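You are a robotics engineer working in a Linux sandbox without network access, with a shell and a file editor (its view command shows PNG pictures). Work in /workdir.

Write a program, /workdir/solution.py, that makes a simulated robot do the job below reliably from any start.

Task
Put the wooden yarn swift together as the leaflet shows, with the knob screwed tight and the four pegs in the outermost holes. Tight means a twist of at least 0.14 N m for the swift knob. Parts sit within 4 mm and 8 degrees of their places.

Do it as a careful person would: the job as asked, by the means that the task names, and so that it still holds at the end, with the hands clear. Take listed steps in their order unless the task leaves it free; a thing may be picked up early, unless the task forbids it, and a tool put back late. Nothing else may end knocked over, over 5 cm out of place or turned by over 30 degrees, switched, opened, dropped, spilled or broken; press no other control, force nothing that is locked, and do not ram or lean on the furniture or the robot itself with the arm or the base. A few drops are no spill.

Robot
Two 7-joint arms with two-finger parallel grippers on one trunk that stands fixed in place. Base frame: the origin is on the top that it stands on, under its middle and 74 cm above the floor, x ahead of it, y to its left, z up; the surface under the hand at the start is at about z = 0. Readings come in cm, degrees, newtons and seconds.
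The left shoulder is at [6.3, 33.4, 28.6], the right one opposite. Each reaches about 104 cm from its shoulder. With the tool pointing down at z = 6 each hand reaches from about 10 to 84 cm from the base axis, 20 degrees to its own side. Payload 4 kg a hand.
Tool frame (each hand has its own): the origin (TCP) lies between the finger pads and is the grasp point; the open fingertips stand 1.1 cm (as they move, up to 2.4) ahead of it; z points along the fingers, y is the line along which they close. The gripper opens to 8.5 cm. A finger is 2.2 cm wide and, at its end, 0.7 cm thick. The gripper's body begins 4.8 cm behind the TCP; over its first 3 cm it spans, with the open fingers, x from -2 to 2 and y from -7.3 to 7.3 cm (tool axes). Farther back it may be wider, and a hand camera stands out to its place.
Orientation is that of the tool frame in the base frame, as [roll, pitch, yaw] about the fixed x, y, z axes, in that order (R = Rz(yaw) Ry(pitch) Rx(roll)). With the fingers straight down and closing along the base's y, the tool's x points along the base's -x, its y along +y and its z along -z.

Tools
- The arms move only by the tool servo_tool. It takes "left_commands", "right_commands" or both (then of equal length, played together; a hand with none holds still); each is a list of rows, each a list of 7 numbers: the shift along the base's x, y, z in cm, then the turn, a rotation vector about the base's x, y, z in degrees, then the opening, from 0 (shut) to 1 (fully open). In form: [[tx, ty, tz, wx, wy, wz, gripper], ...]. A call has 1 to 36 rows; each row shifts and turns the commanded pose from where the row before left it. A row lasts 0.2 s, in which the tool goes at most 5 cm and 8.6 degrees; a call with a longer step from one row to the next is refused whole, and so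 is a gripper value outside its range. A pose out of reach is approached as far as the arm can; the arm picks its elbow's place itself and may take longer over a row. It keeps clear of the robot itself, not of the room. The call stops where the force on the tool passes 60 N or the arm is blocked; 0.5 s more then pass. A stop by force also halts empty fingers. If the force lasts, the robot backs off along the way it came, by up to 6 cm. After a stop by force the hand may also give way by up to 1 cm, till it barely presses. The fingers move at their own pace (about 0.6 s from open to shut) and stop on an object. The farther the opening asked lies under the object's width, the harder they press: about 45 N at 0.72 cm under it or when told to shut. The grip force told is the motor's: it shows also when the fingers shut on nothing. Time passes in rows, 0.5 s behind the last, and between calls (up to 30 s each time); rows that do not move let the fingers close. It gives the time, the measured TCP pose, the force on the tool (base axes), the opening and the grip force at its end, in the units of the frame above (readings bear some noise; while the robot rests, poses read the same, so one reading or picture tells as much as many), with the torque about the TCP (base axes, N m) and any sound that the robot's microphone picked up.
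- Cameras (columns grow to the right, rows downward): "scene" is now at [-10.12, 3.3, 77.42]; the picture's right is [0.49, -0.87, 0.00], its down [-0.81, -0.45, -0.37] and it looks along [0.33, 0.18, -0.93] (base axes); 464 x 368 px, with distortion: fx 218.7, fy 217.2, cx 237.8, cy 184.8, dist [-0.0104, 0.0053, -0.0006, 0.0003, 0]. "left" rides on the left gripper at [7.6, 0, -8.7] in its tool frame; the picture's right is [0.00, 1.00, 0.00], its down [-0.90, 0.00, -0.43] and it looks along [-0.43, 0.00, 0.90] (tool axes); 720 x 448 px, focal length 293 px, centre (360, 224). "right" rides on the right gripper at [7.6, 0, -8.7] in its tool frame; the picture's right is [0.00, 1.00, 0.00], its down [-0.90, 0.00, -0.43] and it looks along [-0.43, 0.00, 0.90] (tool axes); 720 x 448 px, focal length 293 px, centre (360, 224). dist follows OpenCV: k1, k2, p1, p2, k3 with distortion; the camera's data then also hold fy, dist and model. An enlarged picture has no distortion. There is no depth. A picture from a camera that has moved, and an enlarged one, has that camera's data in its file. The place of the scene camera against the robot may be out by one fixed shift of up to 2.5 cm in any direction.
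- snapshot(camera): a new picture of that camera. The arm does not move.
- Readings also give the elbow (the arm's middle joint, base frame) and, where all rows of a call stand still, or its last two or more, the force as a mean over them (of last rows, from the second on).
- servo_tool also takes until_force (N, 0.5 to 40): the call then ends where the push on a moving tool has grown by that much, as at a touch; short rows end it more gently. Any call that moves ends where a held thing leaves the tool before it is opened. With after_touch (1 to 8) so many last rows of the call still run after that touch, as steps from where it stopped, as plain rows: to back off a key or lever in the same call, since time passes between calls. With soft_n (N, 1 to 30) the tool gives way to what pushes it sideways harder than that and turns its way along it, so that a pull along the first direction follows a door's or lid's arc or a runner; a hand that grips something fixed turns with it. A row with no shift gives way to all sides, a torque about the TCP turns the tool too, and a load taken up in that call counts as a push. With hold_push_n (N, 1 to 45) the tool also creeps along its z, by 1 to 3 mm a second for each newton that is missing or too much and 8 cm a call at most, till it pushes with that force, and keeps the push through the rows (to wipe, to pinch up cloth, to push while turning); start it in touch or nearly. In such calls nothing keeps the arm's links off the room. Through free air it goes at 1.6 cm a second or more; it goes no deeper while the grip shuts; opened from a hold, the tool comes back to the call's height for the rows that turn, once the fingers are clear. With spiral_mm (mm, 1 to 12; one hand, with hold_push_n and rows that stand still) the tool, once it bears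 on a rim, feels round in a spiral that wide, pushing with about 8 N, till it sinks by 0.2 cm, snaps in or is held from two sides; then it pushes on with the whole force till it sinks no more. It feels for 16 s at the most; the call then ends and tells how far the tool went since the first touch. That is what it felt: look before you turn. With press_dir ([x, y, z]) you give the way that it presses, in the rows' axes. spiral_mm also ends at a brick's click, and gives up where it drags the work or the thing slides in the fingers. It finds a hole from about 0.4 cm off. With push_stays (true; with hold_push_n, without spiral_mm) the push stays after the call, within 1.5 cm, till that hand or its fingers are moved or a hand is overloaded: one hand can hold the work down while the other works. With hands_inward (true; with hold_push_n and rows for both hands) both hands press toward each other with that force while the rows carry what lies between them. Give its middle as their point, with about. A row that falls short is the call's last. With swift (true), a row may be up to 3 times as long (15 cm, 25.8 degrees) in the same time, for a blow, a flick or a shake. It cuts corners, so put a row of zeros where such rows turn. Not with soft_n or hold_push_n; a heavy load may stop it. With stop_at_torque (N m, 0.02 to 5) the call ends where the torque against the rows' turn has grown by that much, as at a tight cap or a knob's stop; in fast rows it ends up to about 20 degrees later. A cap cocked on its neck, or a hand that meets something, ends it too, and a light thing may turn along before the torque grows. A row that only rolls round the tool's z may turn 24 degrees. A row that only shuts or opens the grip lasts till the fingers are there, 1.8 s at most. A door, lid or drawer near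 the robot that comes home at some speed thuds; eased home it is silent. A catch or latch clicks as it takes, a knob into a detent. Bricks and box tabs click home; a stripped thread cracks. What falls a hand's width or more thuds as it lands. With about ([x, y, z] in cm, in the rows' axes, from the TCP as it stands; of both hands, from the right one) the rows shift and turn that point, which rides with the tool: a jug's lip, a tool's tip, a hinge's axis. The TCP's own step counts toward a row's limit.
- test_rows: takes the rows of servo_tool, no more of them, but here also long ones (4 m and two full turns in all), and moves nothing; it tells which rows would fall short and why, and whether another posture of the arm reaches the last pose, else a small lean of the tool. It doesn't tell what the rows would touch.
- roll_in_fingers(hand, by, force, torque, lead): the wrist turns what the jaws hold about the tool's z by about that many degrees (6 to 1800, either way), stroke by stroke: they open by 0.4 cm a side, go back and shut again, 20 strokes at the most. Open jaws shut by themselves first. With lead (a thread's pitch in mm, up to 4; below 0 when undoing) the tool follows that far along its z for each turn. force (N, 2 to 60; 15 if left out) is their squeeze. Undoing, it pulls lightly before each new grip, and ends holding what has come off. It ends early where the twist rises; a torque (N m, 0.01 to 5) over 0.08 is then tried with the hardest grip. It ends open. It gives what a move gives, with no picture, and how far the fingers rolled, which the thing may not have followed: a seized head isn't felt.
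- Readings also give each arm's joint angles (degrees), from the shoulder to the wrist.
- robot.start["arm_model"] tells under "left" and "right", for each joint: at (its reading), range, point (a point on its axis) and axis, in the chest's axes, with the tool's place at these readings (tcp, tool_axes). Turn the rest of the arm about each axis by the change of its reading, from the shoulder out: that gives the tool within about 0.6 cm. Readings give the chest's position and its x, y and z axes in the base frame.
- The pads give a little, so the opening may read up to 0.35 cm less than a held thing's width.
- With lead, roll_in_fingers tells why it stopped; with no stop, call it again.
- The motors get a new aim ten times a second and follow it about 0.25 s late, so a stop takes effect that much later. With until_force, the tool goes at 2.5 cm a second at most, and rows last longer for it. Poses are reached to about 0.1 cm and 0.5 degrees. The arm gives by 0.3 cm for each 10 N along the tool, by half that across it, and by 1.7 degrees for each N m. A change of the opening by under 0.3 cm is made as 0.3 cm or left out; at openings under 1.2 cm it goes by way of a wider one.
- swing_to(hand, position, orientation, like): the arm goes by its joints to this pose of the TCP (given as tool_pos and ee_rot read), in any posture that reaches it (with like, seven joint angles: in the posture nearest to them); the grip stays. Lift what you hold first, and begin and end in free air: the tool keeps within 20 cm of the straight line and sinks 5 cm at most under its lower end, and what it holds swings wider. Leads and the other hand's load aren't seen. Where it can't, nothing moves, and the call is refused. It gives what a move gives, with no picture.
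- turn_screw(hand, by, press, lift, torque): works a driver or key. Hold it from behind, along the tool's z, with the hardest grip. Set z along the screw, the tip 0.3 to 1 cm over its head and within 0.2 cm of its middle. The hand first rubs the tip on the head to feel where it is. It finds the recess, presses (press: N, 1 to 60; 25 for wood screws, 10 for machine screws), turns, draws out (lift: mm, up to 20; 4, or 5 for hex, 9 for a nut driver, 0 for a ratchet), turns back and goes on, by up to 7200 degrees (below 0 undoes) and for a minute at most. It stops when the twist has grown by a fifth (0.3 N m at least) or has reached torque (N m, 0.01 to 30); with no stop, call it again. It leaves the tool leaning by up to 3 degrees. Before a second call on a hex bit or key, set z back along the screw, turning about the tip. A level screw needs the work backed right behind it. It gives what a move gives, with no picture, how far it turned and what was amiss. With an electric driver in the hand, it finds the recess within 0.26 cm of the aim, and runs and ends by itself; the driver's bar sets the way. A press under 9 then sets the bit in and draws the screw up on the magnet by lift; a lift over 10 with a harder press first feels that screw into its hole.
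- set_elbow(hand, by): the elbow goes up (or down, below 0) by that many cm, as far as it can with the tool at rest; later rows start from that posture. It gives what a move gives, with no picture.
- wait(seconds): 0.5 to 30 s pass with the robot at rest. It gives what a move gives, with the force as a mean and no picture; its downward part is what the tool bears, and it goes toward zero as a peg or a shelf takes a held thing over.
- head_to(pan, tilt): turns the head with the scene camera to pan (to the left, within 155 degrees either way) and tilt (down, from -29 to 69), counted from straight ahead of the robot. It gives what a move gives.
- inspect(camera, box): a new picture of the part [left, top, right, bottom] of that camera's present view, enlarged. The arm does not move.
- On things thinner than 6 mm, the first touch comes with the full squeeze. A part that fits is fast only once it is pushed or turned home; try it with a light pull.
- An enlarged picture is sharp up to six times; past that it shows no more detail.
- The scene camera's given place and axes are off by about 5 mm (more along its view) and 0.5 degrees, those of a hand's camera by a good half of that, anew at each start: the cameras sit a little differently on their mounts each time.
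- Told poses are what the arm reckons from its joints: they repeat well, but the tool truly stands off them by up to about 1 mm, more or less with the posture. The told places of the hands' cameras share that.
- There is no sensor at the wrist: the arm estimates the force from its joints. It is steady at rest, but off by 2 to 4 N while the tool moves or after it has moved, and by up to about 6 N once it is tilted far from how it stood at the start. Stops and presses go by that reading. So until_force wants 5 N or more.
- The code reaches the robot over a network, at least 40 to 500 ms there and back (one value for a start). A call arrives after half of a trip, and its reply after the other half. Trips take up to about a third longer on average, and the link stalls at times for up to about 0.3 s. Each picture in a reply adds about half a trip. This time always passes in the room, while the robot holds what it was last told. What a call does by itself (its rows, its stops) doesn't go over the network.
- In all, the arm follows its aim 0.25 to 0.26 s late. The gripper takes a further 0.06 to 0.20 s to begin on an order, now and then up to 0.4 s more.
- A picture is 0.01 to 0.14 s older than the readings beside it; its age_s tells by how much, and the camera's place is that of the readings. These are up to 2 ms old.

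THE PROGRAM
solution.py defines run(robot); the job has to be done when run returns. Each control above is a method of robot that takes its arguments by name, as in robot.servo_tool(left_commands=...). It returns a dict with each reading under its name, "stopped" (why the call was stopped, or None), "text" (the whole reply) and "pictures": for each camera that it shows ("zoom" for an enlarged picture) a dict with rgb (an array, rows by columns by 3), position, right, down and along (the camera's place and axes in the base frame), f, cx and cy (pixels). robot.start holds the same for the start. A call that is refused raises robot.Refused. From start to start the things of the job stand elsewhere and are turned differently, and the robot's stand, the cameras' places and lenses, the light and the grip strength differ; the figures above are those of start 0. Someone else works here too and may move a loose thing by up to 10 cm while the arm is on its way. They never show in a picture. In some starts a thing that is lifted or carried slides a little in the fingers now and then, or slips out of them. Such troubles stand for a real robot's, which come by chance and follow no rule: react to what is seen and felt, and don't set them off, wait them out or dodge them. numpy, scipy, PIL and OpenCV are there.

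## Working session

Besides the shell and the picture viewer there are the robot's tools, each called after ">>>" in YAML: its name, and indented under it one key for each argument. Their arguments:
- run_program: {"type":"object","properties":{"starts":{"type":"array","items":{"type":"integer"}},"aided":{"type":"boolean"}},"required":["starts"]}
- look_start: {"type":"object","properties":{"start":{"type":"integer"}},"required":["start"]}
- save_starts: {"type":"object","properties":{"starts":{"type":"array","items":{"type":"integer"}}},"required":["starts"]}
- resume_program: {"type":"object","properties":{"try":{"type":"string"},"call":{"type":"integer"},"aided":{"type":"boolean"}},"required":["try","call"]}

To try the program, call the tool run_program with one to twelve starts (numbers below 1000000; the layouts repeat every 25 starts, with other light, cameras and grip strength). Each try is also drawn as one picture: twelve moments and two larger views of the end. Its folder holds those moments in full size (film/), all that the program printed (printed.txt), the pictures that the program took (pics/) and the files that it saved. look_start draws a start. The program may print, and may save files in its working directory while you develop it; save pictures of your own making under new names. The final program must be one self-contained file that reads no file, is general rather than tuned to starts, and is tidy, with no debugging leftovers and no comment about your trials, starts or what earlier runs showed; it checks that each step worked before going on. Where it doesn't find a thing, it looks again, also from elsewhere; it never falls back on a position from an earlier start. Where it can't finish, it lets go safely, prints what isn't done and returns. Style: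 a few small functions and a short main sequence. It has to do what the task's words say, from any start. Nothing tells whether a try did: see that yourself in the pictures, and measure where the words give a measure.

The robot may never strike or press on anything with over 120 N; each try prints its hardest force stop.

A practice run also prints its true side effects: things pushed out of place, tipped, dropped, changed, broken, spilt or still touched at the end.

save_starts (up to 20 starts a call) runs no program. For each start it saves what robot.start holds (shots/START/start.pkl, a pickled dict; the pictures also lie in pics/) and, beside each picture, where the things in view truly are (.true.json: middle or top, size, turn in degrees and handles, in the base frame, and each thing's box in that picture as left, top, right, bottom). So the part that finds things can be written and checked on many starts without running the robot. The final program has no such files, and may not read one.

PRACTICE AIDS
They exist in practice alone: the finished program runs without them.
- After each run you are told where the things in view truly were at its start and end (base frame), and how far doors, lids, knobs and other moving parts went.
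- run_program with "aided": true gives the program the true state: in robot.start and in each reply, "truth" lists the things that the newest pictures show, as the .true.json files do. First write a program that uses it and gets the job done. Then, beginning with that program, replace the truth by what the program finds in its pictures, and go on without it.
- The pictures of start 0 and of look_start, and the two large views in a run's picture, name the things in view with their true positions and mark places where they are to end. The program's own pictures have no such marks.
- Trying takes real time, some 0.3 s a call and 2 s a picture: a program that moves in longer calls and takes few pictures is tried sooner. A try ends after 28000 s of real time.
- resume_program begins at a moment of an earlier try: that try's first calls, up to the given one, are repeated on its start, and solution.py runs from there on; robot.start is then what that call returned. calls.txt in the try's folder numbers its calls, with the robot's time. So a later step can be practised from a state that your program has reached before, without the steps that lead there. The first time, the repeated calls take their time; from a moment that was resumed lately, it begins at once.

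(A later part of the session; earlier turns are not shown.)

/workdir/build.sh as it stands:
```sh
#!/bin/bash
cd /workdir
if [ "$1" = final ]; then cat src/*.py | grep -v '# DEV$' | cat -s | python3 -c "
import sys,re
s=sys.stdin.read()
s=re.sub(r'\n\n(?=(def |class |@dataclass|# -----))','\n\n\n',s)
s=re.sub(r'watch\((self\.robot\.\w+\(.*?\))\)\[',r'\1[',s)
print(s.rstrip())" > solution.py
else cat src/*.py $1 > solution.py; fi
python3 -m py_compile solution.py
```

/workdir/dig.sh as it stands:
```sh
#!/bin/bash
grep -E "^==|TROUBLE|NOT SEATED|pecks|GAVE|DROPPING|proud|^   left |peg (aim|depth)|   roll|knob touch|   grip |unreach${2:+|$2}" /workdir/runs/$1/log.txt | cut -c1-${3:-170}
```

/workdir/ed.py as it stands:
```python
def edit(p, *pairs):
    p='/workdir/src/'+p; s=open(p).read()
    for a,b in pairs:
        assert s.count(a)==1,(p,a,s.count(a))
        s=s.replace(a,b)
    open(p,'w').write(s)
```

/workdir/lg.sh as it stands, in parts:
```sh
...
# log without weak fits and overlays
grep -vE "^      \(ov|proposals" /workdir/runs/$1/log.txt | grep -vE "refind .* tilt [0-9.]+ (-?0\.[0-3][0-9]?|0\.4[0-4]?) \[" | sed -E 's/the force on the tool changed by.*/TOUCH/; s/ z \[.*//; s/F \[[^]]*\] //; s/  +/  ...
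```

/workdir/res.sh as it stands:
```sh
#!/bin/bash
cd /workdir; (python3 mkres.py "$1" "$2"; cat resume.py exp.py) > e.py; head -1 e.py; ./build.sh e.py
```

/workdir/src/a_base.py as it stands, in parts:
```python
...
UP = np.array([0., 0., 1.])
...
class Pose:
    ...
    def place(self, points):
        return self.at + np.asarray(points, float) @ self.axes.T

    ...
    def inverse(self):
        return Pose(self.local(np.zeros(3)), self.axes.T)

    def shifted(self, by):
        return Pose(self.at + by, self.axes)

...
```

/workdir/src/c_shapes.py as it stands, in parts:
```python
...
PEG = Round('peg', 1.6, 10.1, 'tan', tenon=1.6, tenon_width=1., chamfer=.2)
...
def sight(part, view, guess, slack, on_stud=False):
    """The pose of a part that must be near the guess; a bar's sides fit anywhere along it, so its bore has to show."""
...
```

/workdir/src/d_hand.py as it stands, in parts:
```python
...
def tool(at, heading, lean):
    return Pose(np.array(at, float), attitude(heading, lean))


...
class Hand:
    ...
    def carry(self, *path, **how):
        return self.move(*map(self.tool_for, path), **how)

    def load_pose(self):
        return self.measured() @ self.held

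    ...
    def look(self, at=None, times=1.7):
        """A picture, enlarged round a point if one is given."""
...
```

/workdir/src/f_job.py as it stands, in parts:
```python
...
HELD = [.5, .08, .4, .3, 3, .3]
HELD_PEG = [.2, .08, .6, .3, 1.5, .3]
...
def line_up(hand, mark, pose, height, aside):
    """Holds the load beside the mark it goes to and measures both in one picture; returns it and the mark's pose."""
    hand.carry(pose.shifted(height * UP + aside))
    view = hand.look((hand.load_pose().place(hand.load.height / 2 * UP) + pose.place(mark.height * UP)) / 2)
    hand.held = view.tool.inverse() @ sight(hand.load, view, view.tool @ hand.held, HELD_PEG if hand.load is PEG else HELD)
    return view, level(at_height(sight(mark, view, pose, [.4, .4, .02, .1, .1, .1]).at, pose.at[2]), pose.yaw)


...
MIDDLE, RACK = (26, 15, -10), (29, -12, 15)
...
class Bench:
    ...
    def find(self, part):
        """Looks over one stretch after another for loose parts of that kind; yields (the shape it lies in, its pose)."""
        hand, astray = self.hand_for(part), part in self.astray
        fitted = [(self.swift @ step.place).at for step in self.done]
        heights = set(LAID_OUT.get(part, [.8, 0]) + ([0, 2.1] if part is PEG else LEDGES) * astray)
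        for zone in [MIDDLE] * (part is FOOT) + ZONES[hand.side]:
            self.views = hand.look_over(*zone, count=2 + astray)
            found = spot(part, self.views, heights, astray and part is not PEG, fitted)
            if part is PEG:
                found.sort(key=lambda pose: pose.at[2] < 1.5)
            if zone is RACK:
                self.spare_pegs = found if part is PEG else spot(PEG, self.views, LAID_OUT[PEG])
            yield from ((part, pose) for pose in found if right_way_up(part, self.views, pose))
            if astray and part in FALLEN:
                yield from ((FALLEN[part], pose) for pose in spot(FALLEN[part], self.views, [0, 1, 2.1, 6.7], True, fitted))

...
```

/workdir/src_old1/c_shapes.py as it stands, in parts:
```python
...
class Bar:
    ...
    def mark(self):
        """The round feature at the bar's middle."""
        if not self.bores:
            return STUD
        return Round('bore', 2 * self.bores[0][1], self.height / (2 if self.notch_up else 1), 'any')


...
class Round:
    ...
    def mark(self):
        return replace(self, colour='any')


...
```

View /workdir/runs/037_start11/film.png

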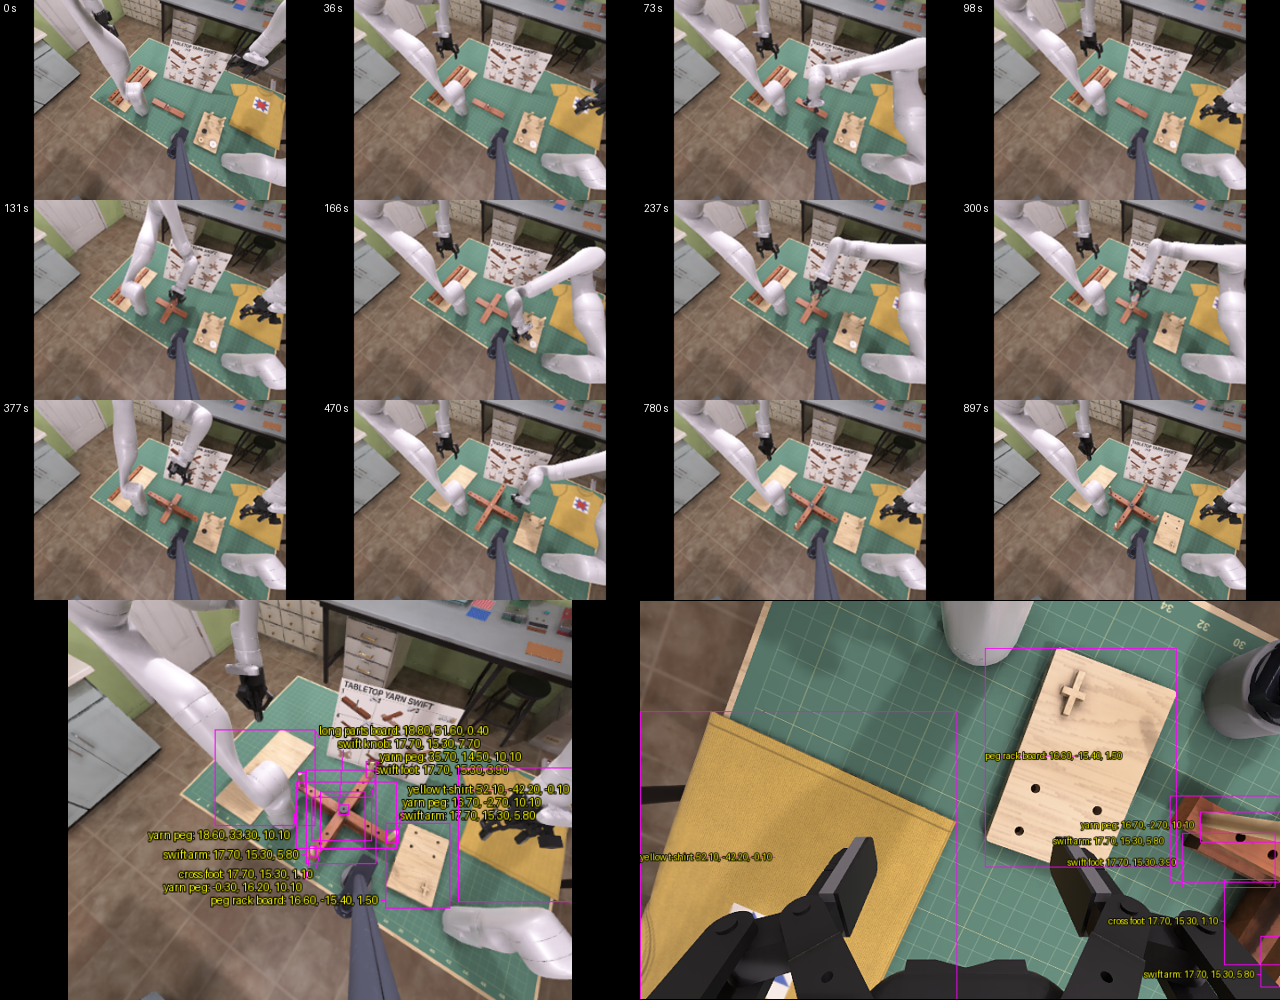

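```bash
cd /workdir; ./dig.sh 037_start10; echo; ./dig.sh 037_start11
```

```text
== swift foot
   grip swift foot heading 45 lean 0 fitting_grips 0.5
   proud 0.00 tilt 0.0
== cross foot
   grip cross foot heading 1 lean 22 fitting_grips 0.5
   pecks 1
   left -0.01
   proud 0.17 tilt 0.0
== collar
   grip collar heading 45 lean 37 fitting_grips 0.5
   pecks 1
   left 0.06
   proud 0.19 tilt 0.0
== washer
   grip washer heading 60 lean 37 fitting_grips 0.5
   pecks 0
   left -0.02
   proud 0.16 tilt 0.0
== lower arm
   grip lower arm heading 1 lean 22 fitting_grips 0.5
   pecks 1
   left -0.01
   proud 0.05 tilt 0.1
== upper arm
   grip upper arm heading 1 lean 22 fitting_grips 0.5
   pecks 2
   left -0.08
   proud 0.25 tilt 0.0
== knob
   grip knob heading 10 lean 15 other_grips 0.5
   grip knob heading 10 lean 0 fitting_grips 0.5
   knob touch [18.04 15.38  7.56]
   roll 373.0 the twist at the wrist rose to the torque asked for
   proud -0.15 tilt 0.0
== peg
   grip peg heading 45 lean 15 fitting_grips 0.5
   peg aim error [-0.41 -0.37]
   peg depth 4.23 [-0.09  0.1 ]
   proud -0.09 tilt 0.3
== peg
   grip peg heading 45 lean 15 fitting_grips 0.5
   peg aim error [ 0.51 -0.29]
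   peg depth 4.26 [ 0.21 -0.09]
   proud -0.01 tilt 0.1
== peg
   grip peg heading 30 lean 15 fitting_grips 0.5
   peg aim error [-0.64  0.54]
   peg depth 4.27 [-0.52  0.51]
   proud -0.12 tilt 0.4
== peg
   grip peg heading 45 lean 15 fitting_grips 0.5
   peg aim error [ 0.46 -0.25]
   peg depth 4.31 [0.22 0.85]
   proud -0.09 tilt 0.5
   proud -0.10 tilt 0.3
   proud 0.02 tilt 0.3
   proud -0.07 tilt 0.2

== swift foot
   grip swift foot heading 45 lean 0 fitting_grips 0.5
   proud 0.01 tilt 0.0
== cross foot
   grip cross foot heading -2 lean 22 fitting_grips 0.5
   pecks 1
   left -0.11
   proud 0.05 tilt 0.0
== collar
   grip collar heading 60 lean 37 fitting_grips 0.5
TROUBLE the stud is not where it was expected
NOT SEATED
== collar
   grip collar heading 60 lean 37 fitting_grips 0.5
   pecks 5
   left 0.14
   proud 0.09 tilt 0.0
== washer
   grip washer heading 60 lean 37 fitting_grips 0.5
   pecks 0
   left -0.03
   proud 0.07 tilt 0.0
== lower arm
   grip lower arm heading -1 lean 22 fitting_grips 0.5
   pecks 0
   left -0.06
   proud -0.06 tilt 0.0
== upper arm
   grip upper arm heading -1 lean 22 fitting_grips 0.5
   pecks 0
   left -0.10
   proud 0.00 tilt 0.1
== knob
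   grip knob heading 10 lean 15 other_grips 0.5
   grip knob heading 10 lean 0 fitting_grips 0.5
   knob touch [17.91 15.56  7.65]
   roll 363.0 the twist at the wrist rose to the torque asked for
   proud -0.02 tilt 0.0
== peg
   grip peg heading 45 lean 15 fitting_grips 0.5
   peg aim error [-0.3  -0.48]
   peg depth 4.27 [-0.18 -0.21]
   proud 0.04 tilt 0.1
== peg
   grip peg heading 45 lean 15 fitting_grips 0.5
   peg aim error [ 0.12 -0.11]
   peg depth 4.34 [0.02 0.29]
   proud -0.05 tilt 0.2
== peg
   grip peg heading 45 lean 15 fitting_grips 0.5
   peg aim error [0.18 0.68]
   peg depth 4.33 [0.31 0.05]
   proud -0.04 tilt 0.3
== peg
   grip peg heading 45 lean 15 fitting_grips 0.5
   peg aim error [-1.04  0.25]
   peg depth 4.28 [-0.18  0.37]
   proud 0.07 tilt 0.2
   proud 0.09 tilt 0.4
   proud 0.07 tilt 0.2
   proud 0.04 tilt 0.2
```

```bash
cd /workdir && awk '/== collar/{c++} c>=1' runs/037_start11/log.txt | head -60 | grep -v "^      \. " | cut -c1-190; echo; for r in 029_start6 030_start7 030_start8 030_start9; do grep -E "grip knob" runs/$r/log.txt | cut -c1-100; done; grep -h "refind stud" runs/0{29,30,37}_*/log.txt | awk '{print}' | sed -E 's/.*tilt [0-9.]+ ([0-9.]+) .*/\1/' | sort -n | tr '\n' ' '
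```

```text
== collar
   proposals collar [(0.38, array([  7.86, -12.08,   2.1 ])), (0.3, array([ 22.76, -21.18,   0.  ])), (0.27, array([ 16.06, -15.38,   0.  ])), (0.25, array([26.96, -8.28,  0.  ])), (0.25, ar
   refind collar [  6.7  -11.89   0.  ] yaw -0.0 tilt 0.0 0.36 [0.04 0.12 0.  ] 
      (ov014)
   refind collar [  7.83 -12.1    2.1 ] yaw 0.0 tilt 0.0 0.78 [-0.04 -0.02 -0.  ] 
      (ov015)
   refind collar [ 22.76 -21.2    0.  ] yaw -0.0 tilt 0.0 0.26 [-0.   -0.02  0.  ] 
      (ov016)
   refind collar [ 22.74 -20.92   2.1 ] yaw 0.0 tilt 0.0 0.25 [-0.18 -0.27  0.  ] 
      (ov017)
   refind collar [ 16.07 -15.23  -0.  ] yaw -0.0 tilt 0.0 0.18 [ 0.01  0.15 -0.  ] 
      (ov018)
   refind collar [ 16.61 -15.05   2.1 ] yaw -0.0 tilt 0.0 0.15 [-0.04  0.18  0.  ] 
      (ov019)
   refind collar [26.92 -8.31 -0.  ] yaw 0.0 tilt 0.0 0.19 [-0.04 -0.03 -0.  ] 
      (ov020)
   refind collar [26.76 -8.75  2.1 ] yaw 0.0 tilt 0.0 0.12 [-0.08 -0.16 -0.  ] 
      (ov021)
   refind collar [ 15.67 -21.35  -0.  ] yaw -0.0 tilt 0.0 0.13 [ 0.1   0.03 -0.  ] 
      (ov022)
   refind collar [ 16.04 -20.86   2.1 ] yaw 0.0 tilt 0.0 0.1 [-0.14 -0.03  0.  ] 
      (ov023)
   refind collar [22.36 -9.03  0.  ] yaw -0.0 tilt 0.0 0.18 [-0.01 -0.05  0.  ] 
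      (ov024)
   refind collar [22.42 -9.36  2.1 ] yaw -0.0 tilt 0.0 0.13 [-0.12 -0.11 -0.  ] 
      (ov025)
   proposals peg [(0.85, array([ 26.36, -18.48,   0.5 ])), (0.84, array([ 25.76, -10.48,   0.5 ])), (0.81, array([ 20.16, -10.98,   0.5 ])), (0.77, array([ 20.96, -18.98,   0.5 ])), (0.33, a
   refind peg [ 26.44 -18.52   0.5 ] yaw -0.0 tilt 0.0 0.77 [ 0.08 -0.04  0.  ] 
      (ov026)
   refind peg [ 25.74 -10.54   0.5 ] yaw 0.0 tilt 0.0 0.77 [-0.02 -0.06  0.  ] 
      (ov027)
   refind peg [ 20.26 -11.02   0.5 ] yaw 0.0 tilt 0.0 0.79 [ 0.1  -0.04  0.  ] 
      (ov028)
   refind peg [ 20.97 -18.99   0.5 ] yaw -0.0 tilt 0.0 0.76 [ 0.   -0.01  0.  ] 
      (ov029)
   grip collar heading 60 lean 37 fitting_grips 0.5
   refind collar [  7.79 -12.08   2.1 ] yaw 60.0 tilt 0.0 0.84 [-0.03  0.02  0.  ] 
      (ov030)
   refind collar [20.61 15.34  9.82] yaw 0.0 tilt 1.0 0.93 [-0.61  0.01  0.09] 
      (ov031)
   refind stud [18.02 14.09  0.  ] yaw 0.0 tilt 0.0 0.24 [-0.07 -1.35  0.  ] 
      (ov032)
TROUBLE the stud is not where it was expected

   grip knob heading 10 lean 15 other_grips
   grip knob heading 10 lean 0 fitting_grips
   grip knob heading 10 lean 15 other_grips
   grip knob heading 55 lean 0 fitting_grips
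   grip knob heading 10 lean 15 other_grips
   grip knob heading 10 lean 0 fitting_grips
   grip knob heading 10 lean 0 fitting_grips
0.24 0.72 0.81 0.82 0.84 0.85 0.86 0.87 0.87 0.88 0.89 0.89 0.89 0.89 0.89 0.89 0.9 0.9 0.9 0.91 0.91 0.91 0.91 0.91 0.91 0.91 0.92 0.92 0.92 0.92 0.93 0.93 0.93 0.94 0.94 0.96 0.97 0.97 0.98 
```

```bash
cd /workdir && cp runs/037_start11/ov032.jpg pics/a.jpg; awk '/== cross foot/{c++} c>=1' runs/037_start11/log.txt | grep -v "(ov" | grep -vE "refind .* tilt [0-9.]+ (-?0\.[0-3][0-9]?) \[" | sed -n '1,110p' | sed -E 's/the force on the tool changed by.*/TOUCH/; s/q \[[^]]*\] //; s/  +/ /g'| cut -c1-140
```

```text
== cross foot
 . l servo 88.0 [26.48 46. 22.98] F [-3.2 1.2 0.2] w 8.51 
 . l servo 89.6 [29.51 54.03 23. ] F [-2.5 -0.1 1. ] w 8.51 
 proposals cross foot [(0.76, array([18.75, 45.08, 0.8 ])), (0.54, array([18.95, 58.68, 0. ])), (0.5, array([18.95, 51.88, 0. ]))]
 refind cross foot [18.62 45. 0.8 ] yaw -1.5 tilt 0.0 0.82 [-0.13 -0.08 -0. ] 
 refind cross foot [18.75 44.89 0. ] yaw -1.9 tilt 0.0 0.57 [ 0.14 -0.1 0. ] 
 grip cross foot heading -2 lean 22 fitting_grips 0.5
 . l servo 100.5 [23.45 44.83 8.13] F [-0.3 -0.8 1.4] w 6.24 
 refind cross foot [18.54 45.03 0.79] yaw -1.6 tilt 0.0 0.94 [-0.08 0.03 -0.01] 
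 . l servo 102.3 [23.46 44.84 7.57] F [-0.8 -1.3 1.3] w 6.24 
 . l servo 105.0 [23.46 44.88 3.59] F [0.2 0.2 3.1] w 6.24 
 . l servo 106.6 [23.45 44.88 3.61] F [ 0.5 -0.1 3.9] w 4.39 
 carry spare 4.0 [[18.0, 45.0, 0.0], [24.0, 39.0, -24.0], [27.0, 33.0, -36.0], [28.5, 27.0, -36.0], [25.5, 21.0, -12.0], [19.5, 19.5, 0.0]]
 . l servo 112.6 [22.75 19.21 14.86] F [ 0.5 0.4 -0.6] w 4.39 
 . l servo 113.5 [22.73 19.13 12.61] F [-1.4 -0.4 -1.1] w 4.39 
 refind cross foot [18.05 19.14 9.3 ] yaw -0.0 tilt 4.6 0.96 [ 0.19 0.07 -0.54] 
 refind stud [18. 15.5 -0. ] yaw -0.1 tilt 0.0 0.9 [ 0.16 -0.04 -0. ] 
 refind swift foot [18. 15.5 -0.05] yaw -90.1 tilt 0.0 0.81 [ 0.01 -0. -0.05] 
 . l servo 115.8 [22.91 15.38 12.29] F [ 0.1 1.4 -1.5] w 4.39 
 . l servo 116.9 [22.89 15.33 10.04] F [-1.9 0.9 0.8] w 4.39 
 . l servo 121.3 [23. 15.42 8.53] F [-0.2 1.6 2.8] w 4.39 stopped in row 19 (left hand): TOUCH
 . l servo 122.2 [23.01 15.4 8.88] F [-2.5 1.2 -0.8] w 4.39 
 . l servo 124.5 [22.99 15.45 8.07] F [0. 0. 1.3] w 4.39 
 pecks 1
 . l servo 127.0 [22.93 15.4 5.5 ] F [-2.3 -0.8 1.4] w 4.39 
 . l servo 131.3 [22.97 15.45 2.86] F [-1.5 0.6 1.1] w 4.39 
 left -0.11
 . l servo 132.6 [22.97 15.45 2.85] F [-1.4 0.7 1.9] w 6.24 
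 . l servo 133.7 [22.93 15.41 6.83] F [-0.9 -1.1 1. ] w 6.24 
 . l servo 135.4 [22.95 15.37 15.47] F [-2.1 -0.2 -0.9] w 6.24 
 . l servo 137.7 [24.52 11.02 23.01] F [-2.7 2. -2. ] w 8.51 
 . l servo 139.3 [27.42 19.02 23.04] F [-0.7 -1.8 0.5] w 8.51 
 . l servo 143.6 [28.08 55.95 22. ] F [-1.8 0.7 1.3] w 8.51 
 . l swing 145.3 [28.02 56.02 22.01] F [-1.2 0. 1.3] w 8.51 
 refind cross foot [18.09 15.44 0.05] yaw -0.2 tilt 0.0 0.85 [ 0.26 -0.1 0.05] 
 proud 0.05 tilt 0.0
== collar
 . r servo 149.0 [ 27.46 -15.96 22.99] F [-1. 0.4 0.8] w 8.51 
 . r servo 150.6 [30.56 -7.97 22.92] F [-0.6 0.9 1.4] w 8.51 
 proposals collar [(0.38, array([ 7.86, -12.08, 2.1 ])), (0.3, array([ 22.76, -21.18, 0. ])), (0.27, array([ 16.06, -15.38, 0. ])), (0.25, a
 refind collar [ 7.83 -12.1 2.1 ] yaw 0.0 tilt 0.0 0.78 [-0.04 -0.02 -0. ] 
 proposals peg [(0.85, array([ 26.36, -18.48, 0.5 ])), (0.84, array([ 25.76, -10.48, 0.5 ])), (0.81, array([ 20.16, -10.98, 0.5 ])), (0.77, 
 refind peg [ 26.44 -18.52 0.5 ] yaw -0.0 tilt 0.0 0.77 [ 0.08 -0.04 0. ] 
 refind peg [ 25.74 -10.54 0.5 ] yaw 0.0 tilt 0.0 0.77 [-0.02 -0.06 0. ] 
 refind peg [ 20.26 -11.02 0.5 ] yaw 0.0 tilt 0.0 0.79 [ 0.1 -0.04 0. ] 
 refind peg [ 20.97 -18.99 0.5 ] yaw -0.0 tilt 0.0 0.76 [ 0. -0.01 0. ] 
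 grip collar heading 60 lean 37 fitting_grips 0.5
 . r servo 160.2 [ 8.22 -11.5 9.35] F [-0.9 0.7 1.6] w 5.41 
 refind collar [ 7.79 -12.08 2.1 ] yaw 60.0 tilt 0.0 0.84 [-0.03 0.02 0. ] 
 . r servo 161.5 [ 8.14 -11.49 8.87] F [-0.5 1.4 1.1] w 5.41 
 . r servo 164.4 [ 8.19 -11.45 4.95] F [-1.5 2.4 2.9] w 5.41 
 . r servo 166.2 [ 8.2 -11.46 4.92] F [-1.4 2.4 2.9] w 3.53 
 . r servo 170.6 [22.1 15.4 14.87] F [-2. 1.4 2. ] w 3.37 
 . r servo 171.4 [22.02 15.37 12.56] F [-1. 3. 2.5] w 3.37 
 refind collar [20.61 15.34 9.82] yaw 0.0 tilt 1.0 0.93 [-0.61 0.01 0.09] 
TROUBLE the stud is not where it was expected
 . r servo 175.0 [ 8.37 -11.08 7.87] F [-0.5 2.6 1. ] w 3.37 
 . r servo 176.2 [ 8.43 -10.97 5.84] F [-0.4 0.6 2.1] w 3.37 
 . r servo 178.0 [ 8.48 -10.94 4.97] F [-0.9 2.2 8.1] w 3.37 
 . r servo 179.6 [ 8.48 -10.94 4.96] F [-1.1 1.6 2.8] w 5.15 
 . r servo 180.7 [ 8.47 -10.94 8.82] F [-1.8 2.5 -0.2] w 5.15 
 . r servo 182.0 [ 8.46 -10.94 8.79] F [-1.8 2.5 -0.2] w 6.96 
 . r servo 183.1 [ 8.49 -10.89 12.8 ] F [ 0.2 3.1 -0.1] w 6.96 
 . r servo 185.7 [ 26.99 -26.07 22.03] F [-1.1 2.8 0.9] w 6.96 
 . r swing 186.7 [ 27. -26.06 22.03] F [-1.2 2.8 0.9] w 6.96 
 . l servo 188.2 [27.96 55.96 21.99] F [-0.3 -0.6 0.7] w 8.51 
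 . l swing 189.1 [27.96 55.96 21.99] F [-0.2 -0.7 0.7] w 8.51 
 . r servo 192.7 [24.44 11.13 23. ] F [-0.6 1.1 1.8] w 8.51 
 . r servo 194.3 [27.47 19.03 22.91] F [-1.2 1.4 1.5] w 8.51 
 . r servo 198.3 [ 27.02 -26. 22.05] F [-1.8 3. 1.4] w 8.51 
 . r swing 199.3 [ 27.03 -25.99 22.05] F [-1.8 3. 1.4] w 8.51 
NOT SEATED
 . r servo 203.1 [24.43 11.01 22.85] F [-1.1 2.5 0.9] w 8.51 
 . r servo 204.7 [27.49 19.02 22.95] F [-0.4 1.1 0.2] w 8.51 
 refind cross foot [17.95 15.49 0.01] yaw -0.3 tilt 0.0 0.74 [-0.14 0.05 0.01] 
 . r servo 209.7 [ 27.03 -26.05 21.98] F [-0.7 3.3 0.5] w 8.51 
 . r swing 210.6 [ 27.06 -26.01 22. ] F [-0.7 3.3 0.5] w 8.51 
== collar
 . r servo 212.5 [ 27.42 -15.95 22.96] F [-0.1 1. 0.8] w 8.51 
 . r servo 214.1 [30.45 -7.96 22.99] F [-0.9 0.8 1. ] w 8.51 
 . r servo 215.7 [21.95 -7.04 22.98] F [0.3 1.4 1. ] w 8.51 
 proposals collar [(0.88, array([ 7.77, -12.04, 2.1 ])), (0.28, array([ 16.07, -15.34, 0. ])), (0.26, array([ 9.47, -15.64, 0. ])), (0.24, a
 refind collar [ 7.14 -12.1 0.8 ] yaw 0.0 tilt 0.0 0.42 [ 0.01 -0.04 0. ] 
 refind collar [ 7.78 -12.05 2.1 ] yaw 0.0 tilt 0.0 0.75 [ 0. -0.02 -0. ] 
 refind collar [ 7.82 -12.05 2.2 ] yaw 0.0 tilt 0.0 0.71 [-0.01 -0.02 -0. ] 
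 refind collar [ 7.69 -12.06 1.99] yaw 0.0 tilt 1.3 0.77 [-0.08 -0.01 -0.11] 
 proposals peg [(0.86, array([ 25.67, -10.54, 0.5 ])), (0.85, array([ 20.27, -10.94, 0.5 ])), (0.79, array([ 20.97, -18.94, 0.5 ])), (0.74, 
 refind peg [ 25.75 -10.54 0.5 ] yaw -0.0 tilt 0.0 0.78 [ 0.08 -0. -0. ] 
 refind peg [ 20.26 -11.01 0.5 ] yaw 0.0 tilt 0.0 0.77 [-0.01 -0.08 -0. ] 
 refind peg [ 20.96 -19. 0.5 ] yaw -0.0 tilt 0.0 0.74 [-0.02 -0.07 -0. ] 
 refind peg [ 26.44 -18.52 0.5 ] yaw -0.0 tilt 0.0 0.77 [-0.03 0.01 -0. ] 
 grip collar heading 60 lean 37 fitting_grips 0.5
 . r servo 226.4 [ 8.12 -11.44 9.34] F [-1.3 2. 3. ] w 5.31 
 refind collar [ 7.74 -12.03 2.1 ] yaw 60.0 tilt 0.0 0.79 [-0.04 0.02 0. ] 
 . r servo 227.9 [ 8.07 -11.36 8.86] F [-1.1 2.8 2.6] w 5.31 
 . r servo 230.9 [ 8.13 -11.37 4.87] F [-1.9 2.7 2.1] w 5.31 
 . r servo 232.7 [ 8.13 -11.38 4.87] F [-1.8 2.7 2.1] w 3.33 
 . r servo 237.0 [21.92 15.42 14.78] F [-1.4 2.8 2.6] w 3.33 
 . r servo 237.9 [21.9 15.55 12.67] F [-1.1 2.4 1.6] w 3.33 
 refind collar [21.23 15.55 9.98] yaw -0.1 tilt 1.2 0.88 [0.15 0.03 0.15] 
 refind stud [18.02 15.52 -0. ] yaw 0.0 tilt 0.0 0.91 [ 0.06 0.03 -0. ] 
 . r servo 239.8 [18.62 15.43 11.94] F [-0.6 2.5 0.5] w 3.33 
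 . r servo 240.8 [18.55 15.5 10.82] F [-1.5 2.2 2. ] w 3.33 
 . r servo 244.7 [18.54 15.51 9.55] F [0.4 3.5 2.4] w 3.33 stopped in row 16 (right hand): TOUCH
 . r servo 245.6 [18.56 15.49 9.86] F [-0.5 2.9 -0.8] w 3.33 
 . r servo 247.8 [18.54 15.47 9.54] F [-0.9 2.4 0.7] w 3.33 stopped in row 7 (right hand): TOUCH
 . r servo 248.7 [18.56 15.48 9.85] F [-0.6 2.5 -0.6] w 3.33 
 . r servo 250.8 [18.57 15.51 9.55] F [-0.7 3.3 1.5] w 3.33 stopped in row 7 (right hand): TOUCH
 . r servo 251.7 [18.56 15.51 9.85] F [-1. 3.2 -0.4] w 3.33 
 . r servo 253.6 [18.56 15.51 9.53] F [-1. 3.2 1.6] w 3.33 stopped in row 6 (right hand): TOUCH
```

View /workdir/pics/a.jpg

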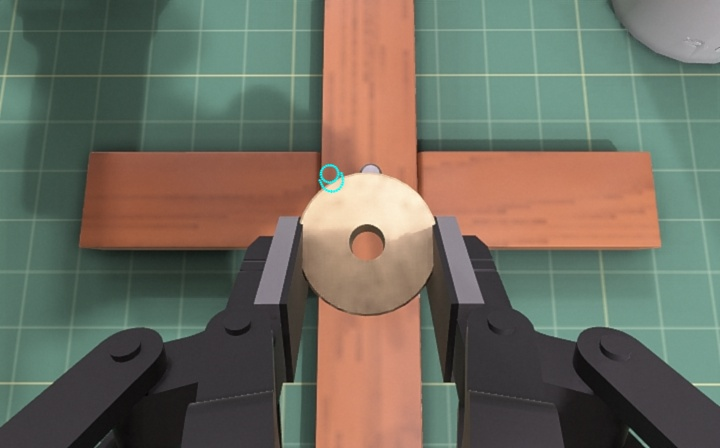

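```bash
cd /workdir && python3 - <<'E'
from ed import edit
edit('f_job.py',
("""    hand.carry(pose.shifted(height * UP + aside))
    view = hand.look((hand.load_pose().place(hand.load.height / 2 * UP) + pose.place(mark.height * UP)) / 2)
    hand.held = view.tool.inverse() @ sight(hand.load, view, view.tool @ hand.held, HELD_PEG if hand.load is PEG else HELD)
""","""    aim, slack = pose.shifted(height * UP + aside), HELD_PEG if hand.load is PEG else HELD
    for _ in range(2):
        hand.carry(aim)
        view = hand.look((hand.load_pose().place(hand.load.height / 2 * UP) + pose.place(mark.height * UP)) / 2)
        hand.held = view.tool.inverse() @ sight(hand.load, view, view.tool @ hand.held, slack)
        if np.linalg.norm((hand.load_pose().at - aim.at)[:2]) < .3:
            break
"""),
("count=2 + astray)","count=3 if astray or zone is RACK else 2)"))
E
./res.sh 029_start6 "== collar"; cat resume.py
```

```text
STATE = {'fitted': [('swift foot', [17.94, 15.61, 0.01], -90.1), ('cross foot', [17.79, 15.6, 0.03], -0.4)], 'left': [-0.01, -0.18, -0.33, -0.31, 0.16, 0.08], 'right': [0.07, 0.02, -0.08, -0.14, -0.44, -0.05], 'leaflet': ([43.8, 15.2, 0.0], -4.0)}

def resume(robot):
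    robot.start = robot.wait(seconds=.5)
    b = Bench(robot)
    parts = {p.name: p for p in (FOOT, CROSS_FOOT, LOWER_ARM, UPPER_ARM, COLLAR, WASHER, KNOB, PEG)}
    for h in (b.left, b.right):
        h.opening = 0 if h.reading('gripper_force') > 10 else float(h.reading('width'))
        h.mount = np.array(STATE[h.side]); h.cast = colour_cast([h.look().picture])
    b.leaflet = level(*STATE['leaflet'])
    b.site = level([np.clip(room(b.leaflet, np.array([26., 15.5, 5.])) + 4, 16, 18), 15.5, 0], -90); b.swift = b.site
    b.done = STEPS[:len(STATE['fitted'])]
    if b.done: b.swift = level(at_height([at for n, at, y in STATE['fitted'] if n != 'peg'][-1], 0), STATE['arms'][1] - 90 if 'arms' in STATE else STATE['fitted'][0][2])
    if len(b.done) > 6: b.right.clear_height = 20.5
    return b
def text(r): return ' | '.join(l for l in r['text'].split('\n') if not l.startswith(('left_', 'chest', 'head', 'right_elbow', 'right_joint', 'truth')))[:900]

def go_on(robot, count=99):
    bench = resume(robot)
    try:
        bench.let_go()
        for step in STEPS[len(bench.done):][:count]: bench.see_to(step)
    except Trouble as trouble:
        note('GAVE UP', trouble); bench.let_go()
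```

>>> resume_program:
  try: "029_start6"
  call: 71
  aided: true

```text
start 6: the program ran to its end; ended at 754 s after 341 calls; force stops 0; side effects: none; picture: runs/038_start6/film.png
truly, at the start (base frame, cm): swift foot middle [16.3, 18.5, 3.9], turned -91.0 degrees; cross foot middle [18.5, 44.5, 1.9], turned 5.0 degrees; swift arm middle [17.8, 51.5, 1.7], turned 5.0 degrees; swift arm middle [17.2, 58.1, 1.7], turned 5.0 degrees; wooden collar middle [7.9, -11.8, 3.2], turned -95.0 degrees; nylon washer middle [8.3, -19.8, 3.2], turned -95.0 degrees; yarn peg middle [20.4, -12.8, 5.6], turned -95.0 degrees; yarn peg middle [25.9, -13.3, 5.6], turned -95.0 degrees; yarn peg middle [19.7, -20.8, 5.6], turned -95.0 degrees; yarn peg middle [25.2, -21.2, 5.6], turned -95.0 degrees; swift knob middle [14.4, -12.8, 3.0], turned -95.0 degrees; yarn swift leaflet middle [53.2, 14.4, 13.3], turned -94.0 degrees; peg rack board middle [16.1, -16.5, 1.5], turned -95.0 degrees; long parts board middle [17.9, 51.1, 0.4], turned -85.0 degrees
truly, at the end (base frame, cm): swift foot middle [17.9, 15.6, 3.9], turned -90.0 degrees; cross foot middle [17.9, 15.6, 1.1], turned 0.0 degrees; swift arm middle [17.9, 15.6, 5.8], turned -90.0 degrees; swift arm middle [17.9, 15.6, 5.8], turned 0.0 degrees; nylon washer middle [18.0, 15.6, 4.6], turned 173.0 degrees; yarn peg middle [20.4, -12.8, 5.6], turned -95.0 degrees; yarn peg middle [25.9, -13.3, 5.6], turned -95.0 degrees; yarn peg middle [19.7, -20.8, 5.6], turned -95.0 degrees; yarn peg middle [25.2, -21.2, 5.6], turned -95.0 degrees; swift knob middle [14.3, -12.8, 3.0], turned -94.0 degrees; long parts board middle [17.9, 51.1, 0.4], turned -85.0 degrees; peg rack board middle [16.1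, -16.5, 1.5], turned -95.0 degrees; yellow t-shirt middle [52.1, -42.2, -0.1], its own corners (two of the hem, then the upper outer ends) [[28.9, -25.9, 0.2], [28.9, -59.2, 0.2], [63.3, -60.4, -8.7], [63.6, -17.3, 0.3]], the middle of its top edge [72.4, -42.5, 0.2], 100% lying open
collar: right hand: the collar slipped out
collar: the collar lay on its side
washer: right hand: the washer slipped out
lower arm: left hand: the lower arm slipped out
upper arm: left hand: the upper arm slipped out
```

```bash
cd /workdir; ./dig.sh 038_start6; grep -n "for _ in range(2)" src/f_job.py; ls runs | tail -3
```

```text
== collar
   grip collar heading 45 lean 37 fitting_grips 0.5
   DROPPING collar
TROUBLE right hand: the collar slipped out
NOT SEATED
== collar
   grip fallen collar heading -211 lean 20 other_grips 0.2
   grip fallen collar heading -60 lean 50 fitting_grips 0.5
TROUBLE the collar lay on its side
NOT SEATED
== collar
   grip collar heading 60 lean 37 fitting_grips 0.5
   pecks 4
   left -0.05
   proud 0.27 tilt 0.0
== washer
   grip washer heading 45 lean 37 fitting_grips 0.5
   DROPPING washer
TROUBLE right hand: the washer slipped out
NOT SEATED
== washer
   grip washer heading -255 lean 37 fitting_grips 0.5
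   pecks 0
   left 0.09
   proud 0.23 tilt 0.0
== lower arm
   grip lower arm heading 5 lean 22 fitting_grips 0.5
   DROPPING lower arm
TROUBLE left hand: the lower arm slipped out
NOT SEATED
== lower arm
   grip lower arm heading -48 lean 22 fitting_grips 0.5
   pecks 0
   left -0.00
   proud -0.03 tilt 0.1
== upper arm
   grip upper arm heading 5 lean 22 fitting_grips 0.5
   DROPPING upper arm
TROUBLE left hand: the upper arm slipped out
NOT SEATED
== upper arm
   grip upper arm heading 24 lean 22 fitting_grips 0.5
   pecks 0
   left -0.04
   proud -0.04 tilt 0.1
85:    for _ in range(2):
037_start10
037_start11
038_start6
```

View /workdir/runs/038_start6/film.png

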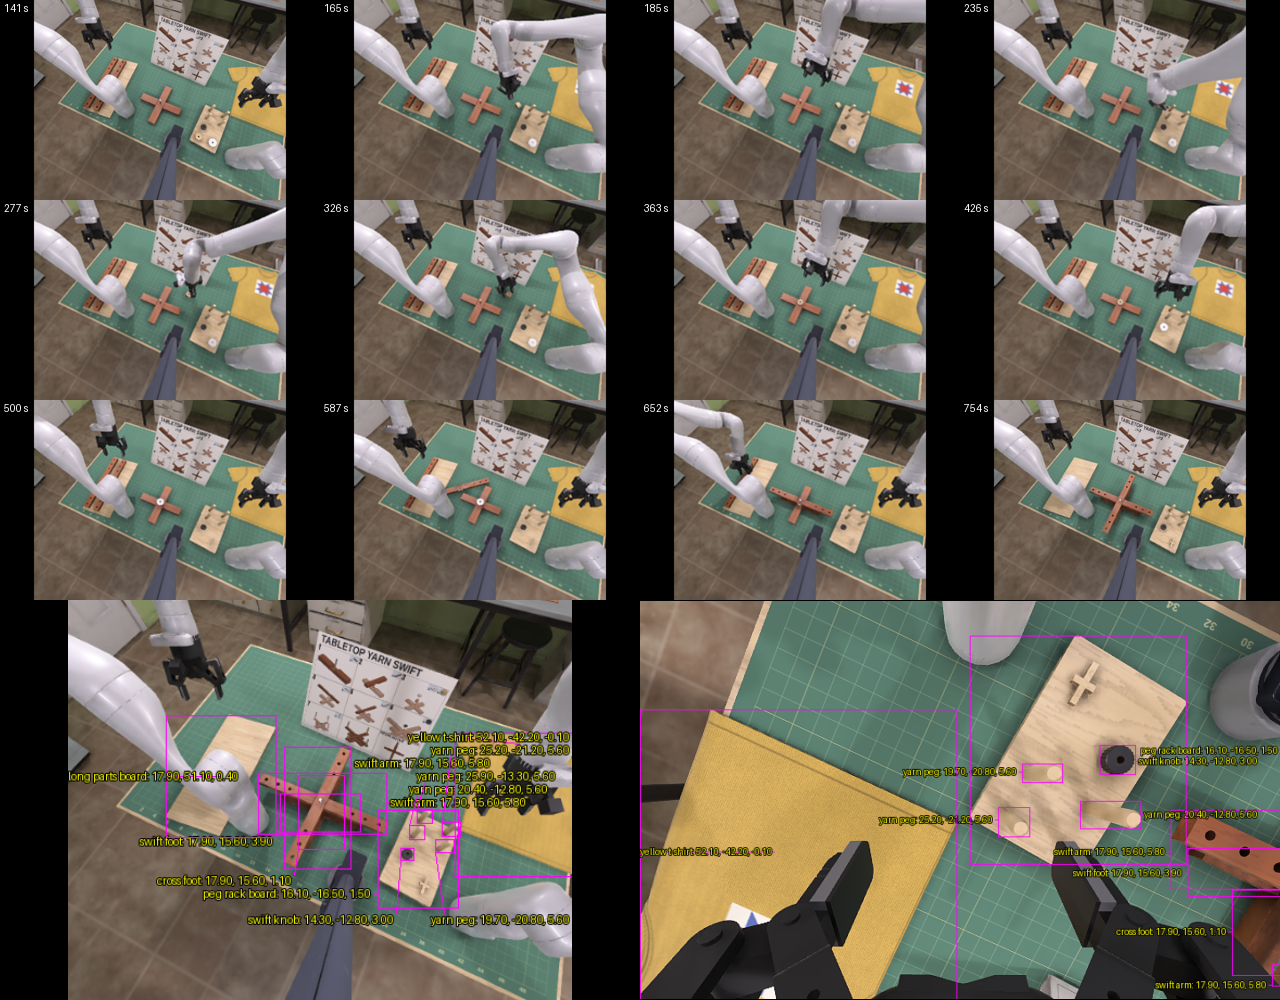

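```bash
cd /workdir && ./build.sh final && wc solution.py && (python3 -m pyflakes solution.py 2>&1 | head); grep -nE "note\(|tell\(|DEV|watch|trail|overlay|debug|TRUTH|LOG" solution.py; awk 'length>120' solution.py | wc -l; awk 'length>125{print FILENAME": "FNR": "length}' solution.py; python3 - <<'E'
import ast,re,collections
s=open('/workdir/solution.py').read()
t=ast.parse(s)
names=[n.name for n in ast.walk(t) if isinstance(n,(ast.FunctionDef,ast.ClassDef))]+[x.id for n in t.body if isinstance(n,ast.Assign) for tt in n.targets for x in ast.walk(tt) if isinstance(x,ast.Name)]
for n in names:
    if len(re.findall(r'\b'+n+r'\b',s))<2: print('unused',n)
for f in ast.walk(t):
    if isinstance(f,ast.FunctionDef):
        st={x.id for x in ast.walk(f) if isinstance(x,ast.Name) and isinstance(x.ctx,ast.Store)}|{a.arg for a in f.args.args}
        ld={x.id for x in ast.walk(f) if isinstance(x,ast.Name) and isinstance(x.ctx,ast.Load)}
        u=st-ld-{'_','self'}
        if u: print(f.name,u)
        if f.end_lineno-f.lineno>22: print('long',f.name,f.end_lineno-f.lineno)
E
```

```text
 1228  7306 58946 solution.py
python3.13: No module named pyflakes
85:DROPS = {}  # DEV  part name -> rows of carrying after which the fingers open
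14
solution.py: 707: 133
solution.py: 969: 130
unused run
unused __matmul__
unused DROPS
long search 30
long plan_carry 24
edges {'eye'}
look_round {'score'}
place_foot {'step'}
long thread_on 24
screw_knob {'step'}
long screw_knob 25
long insert_peg 28
```

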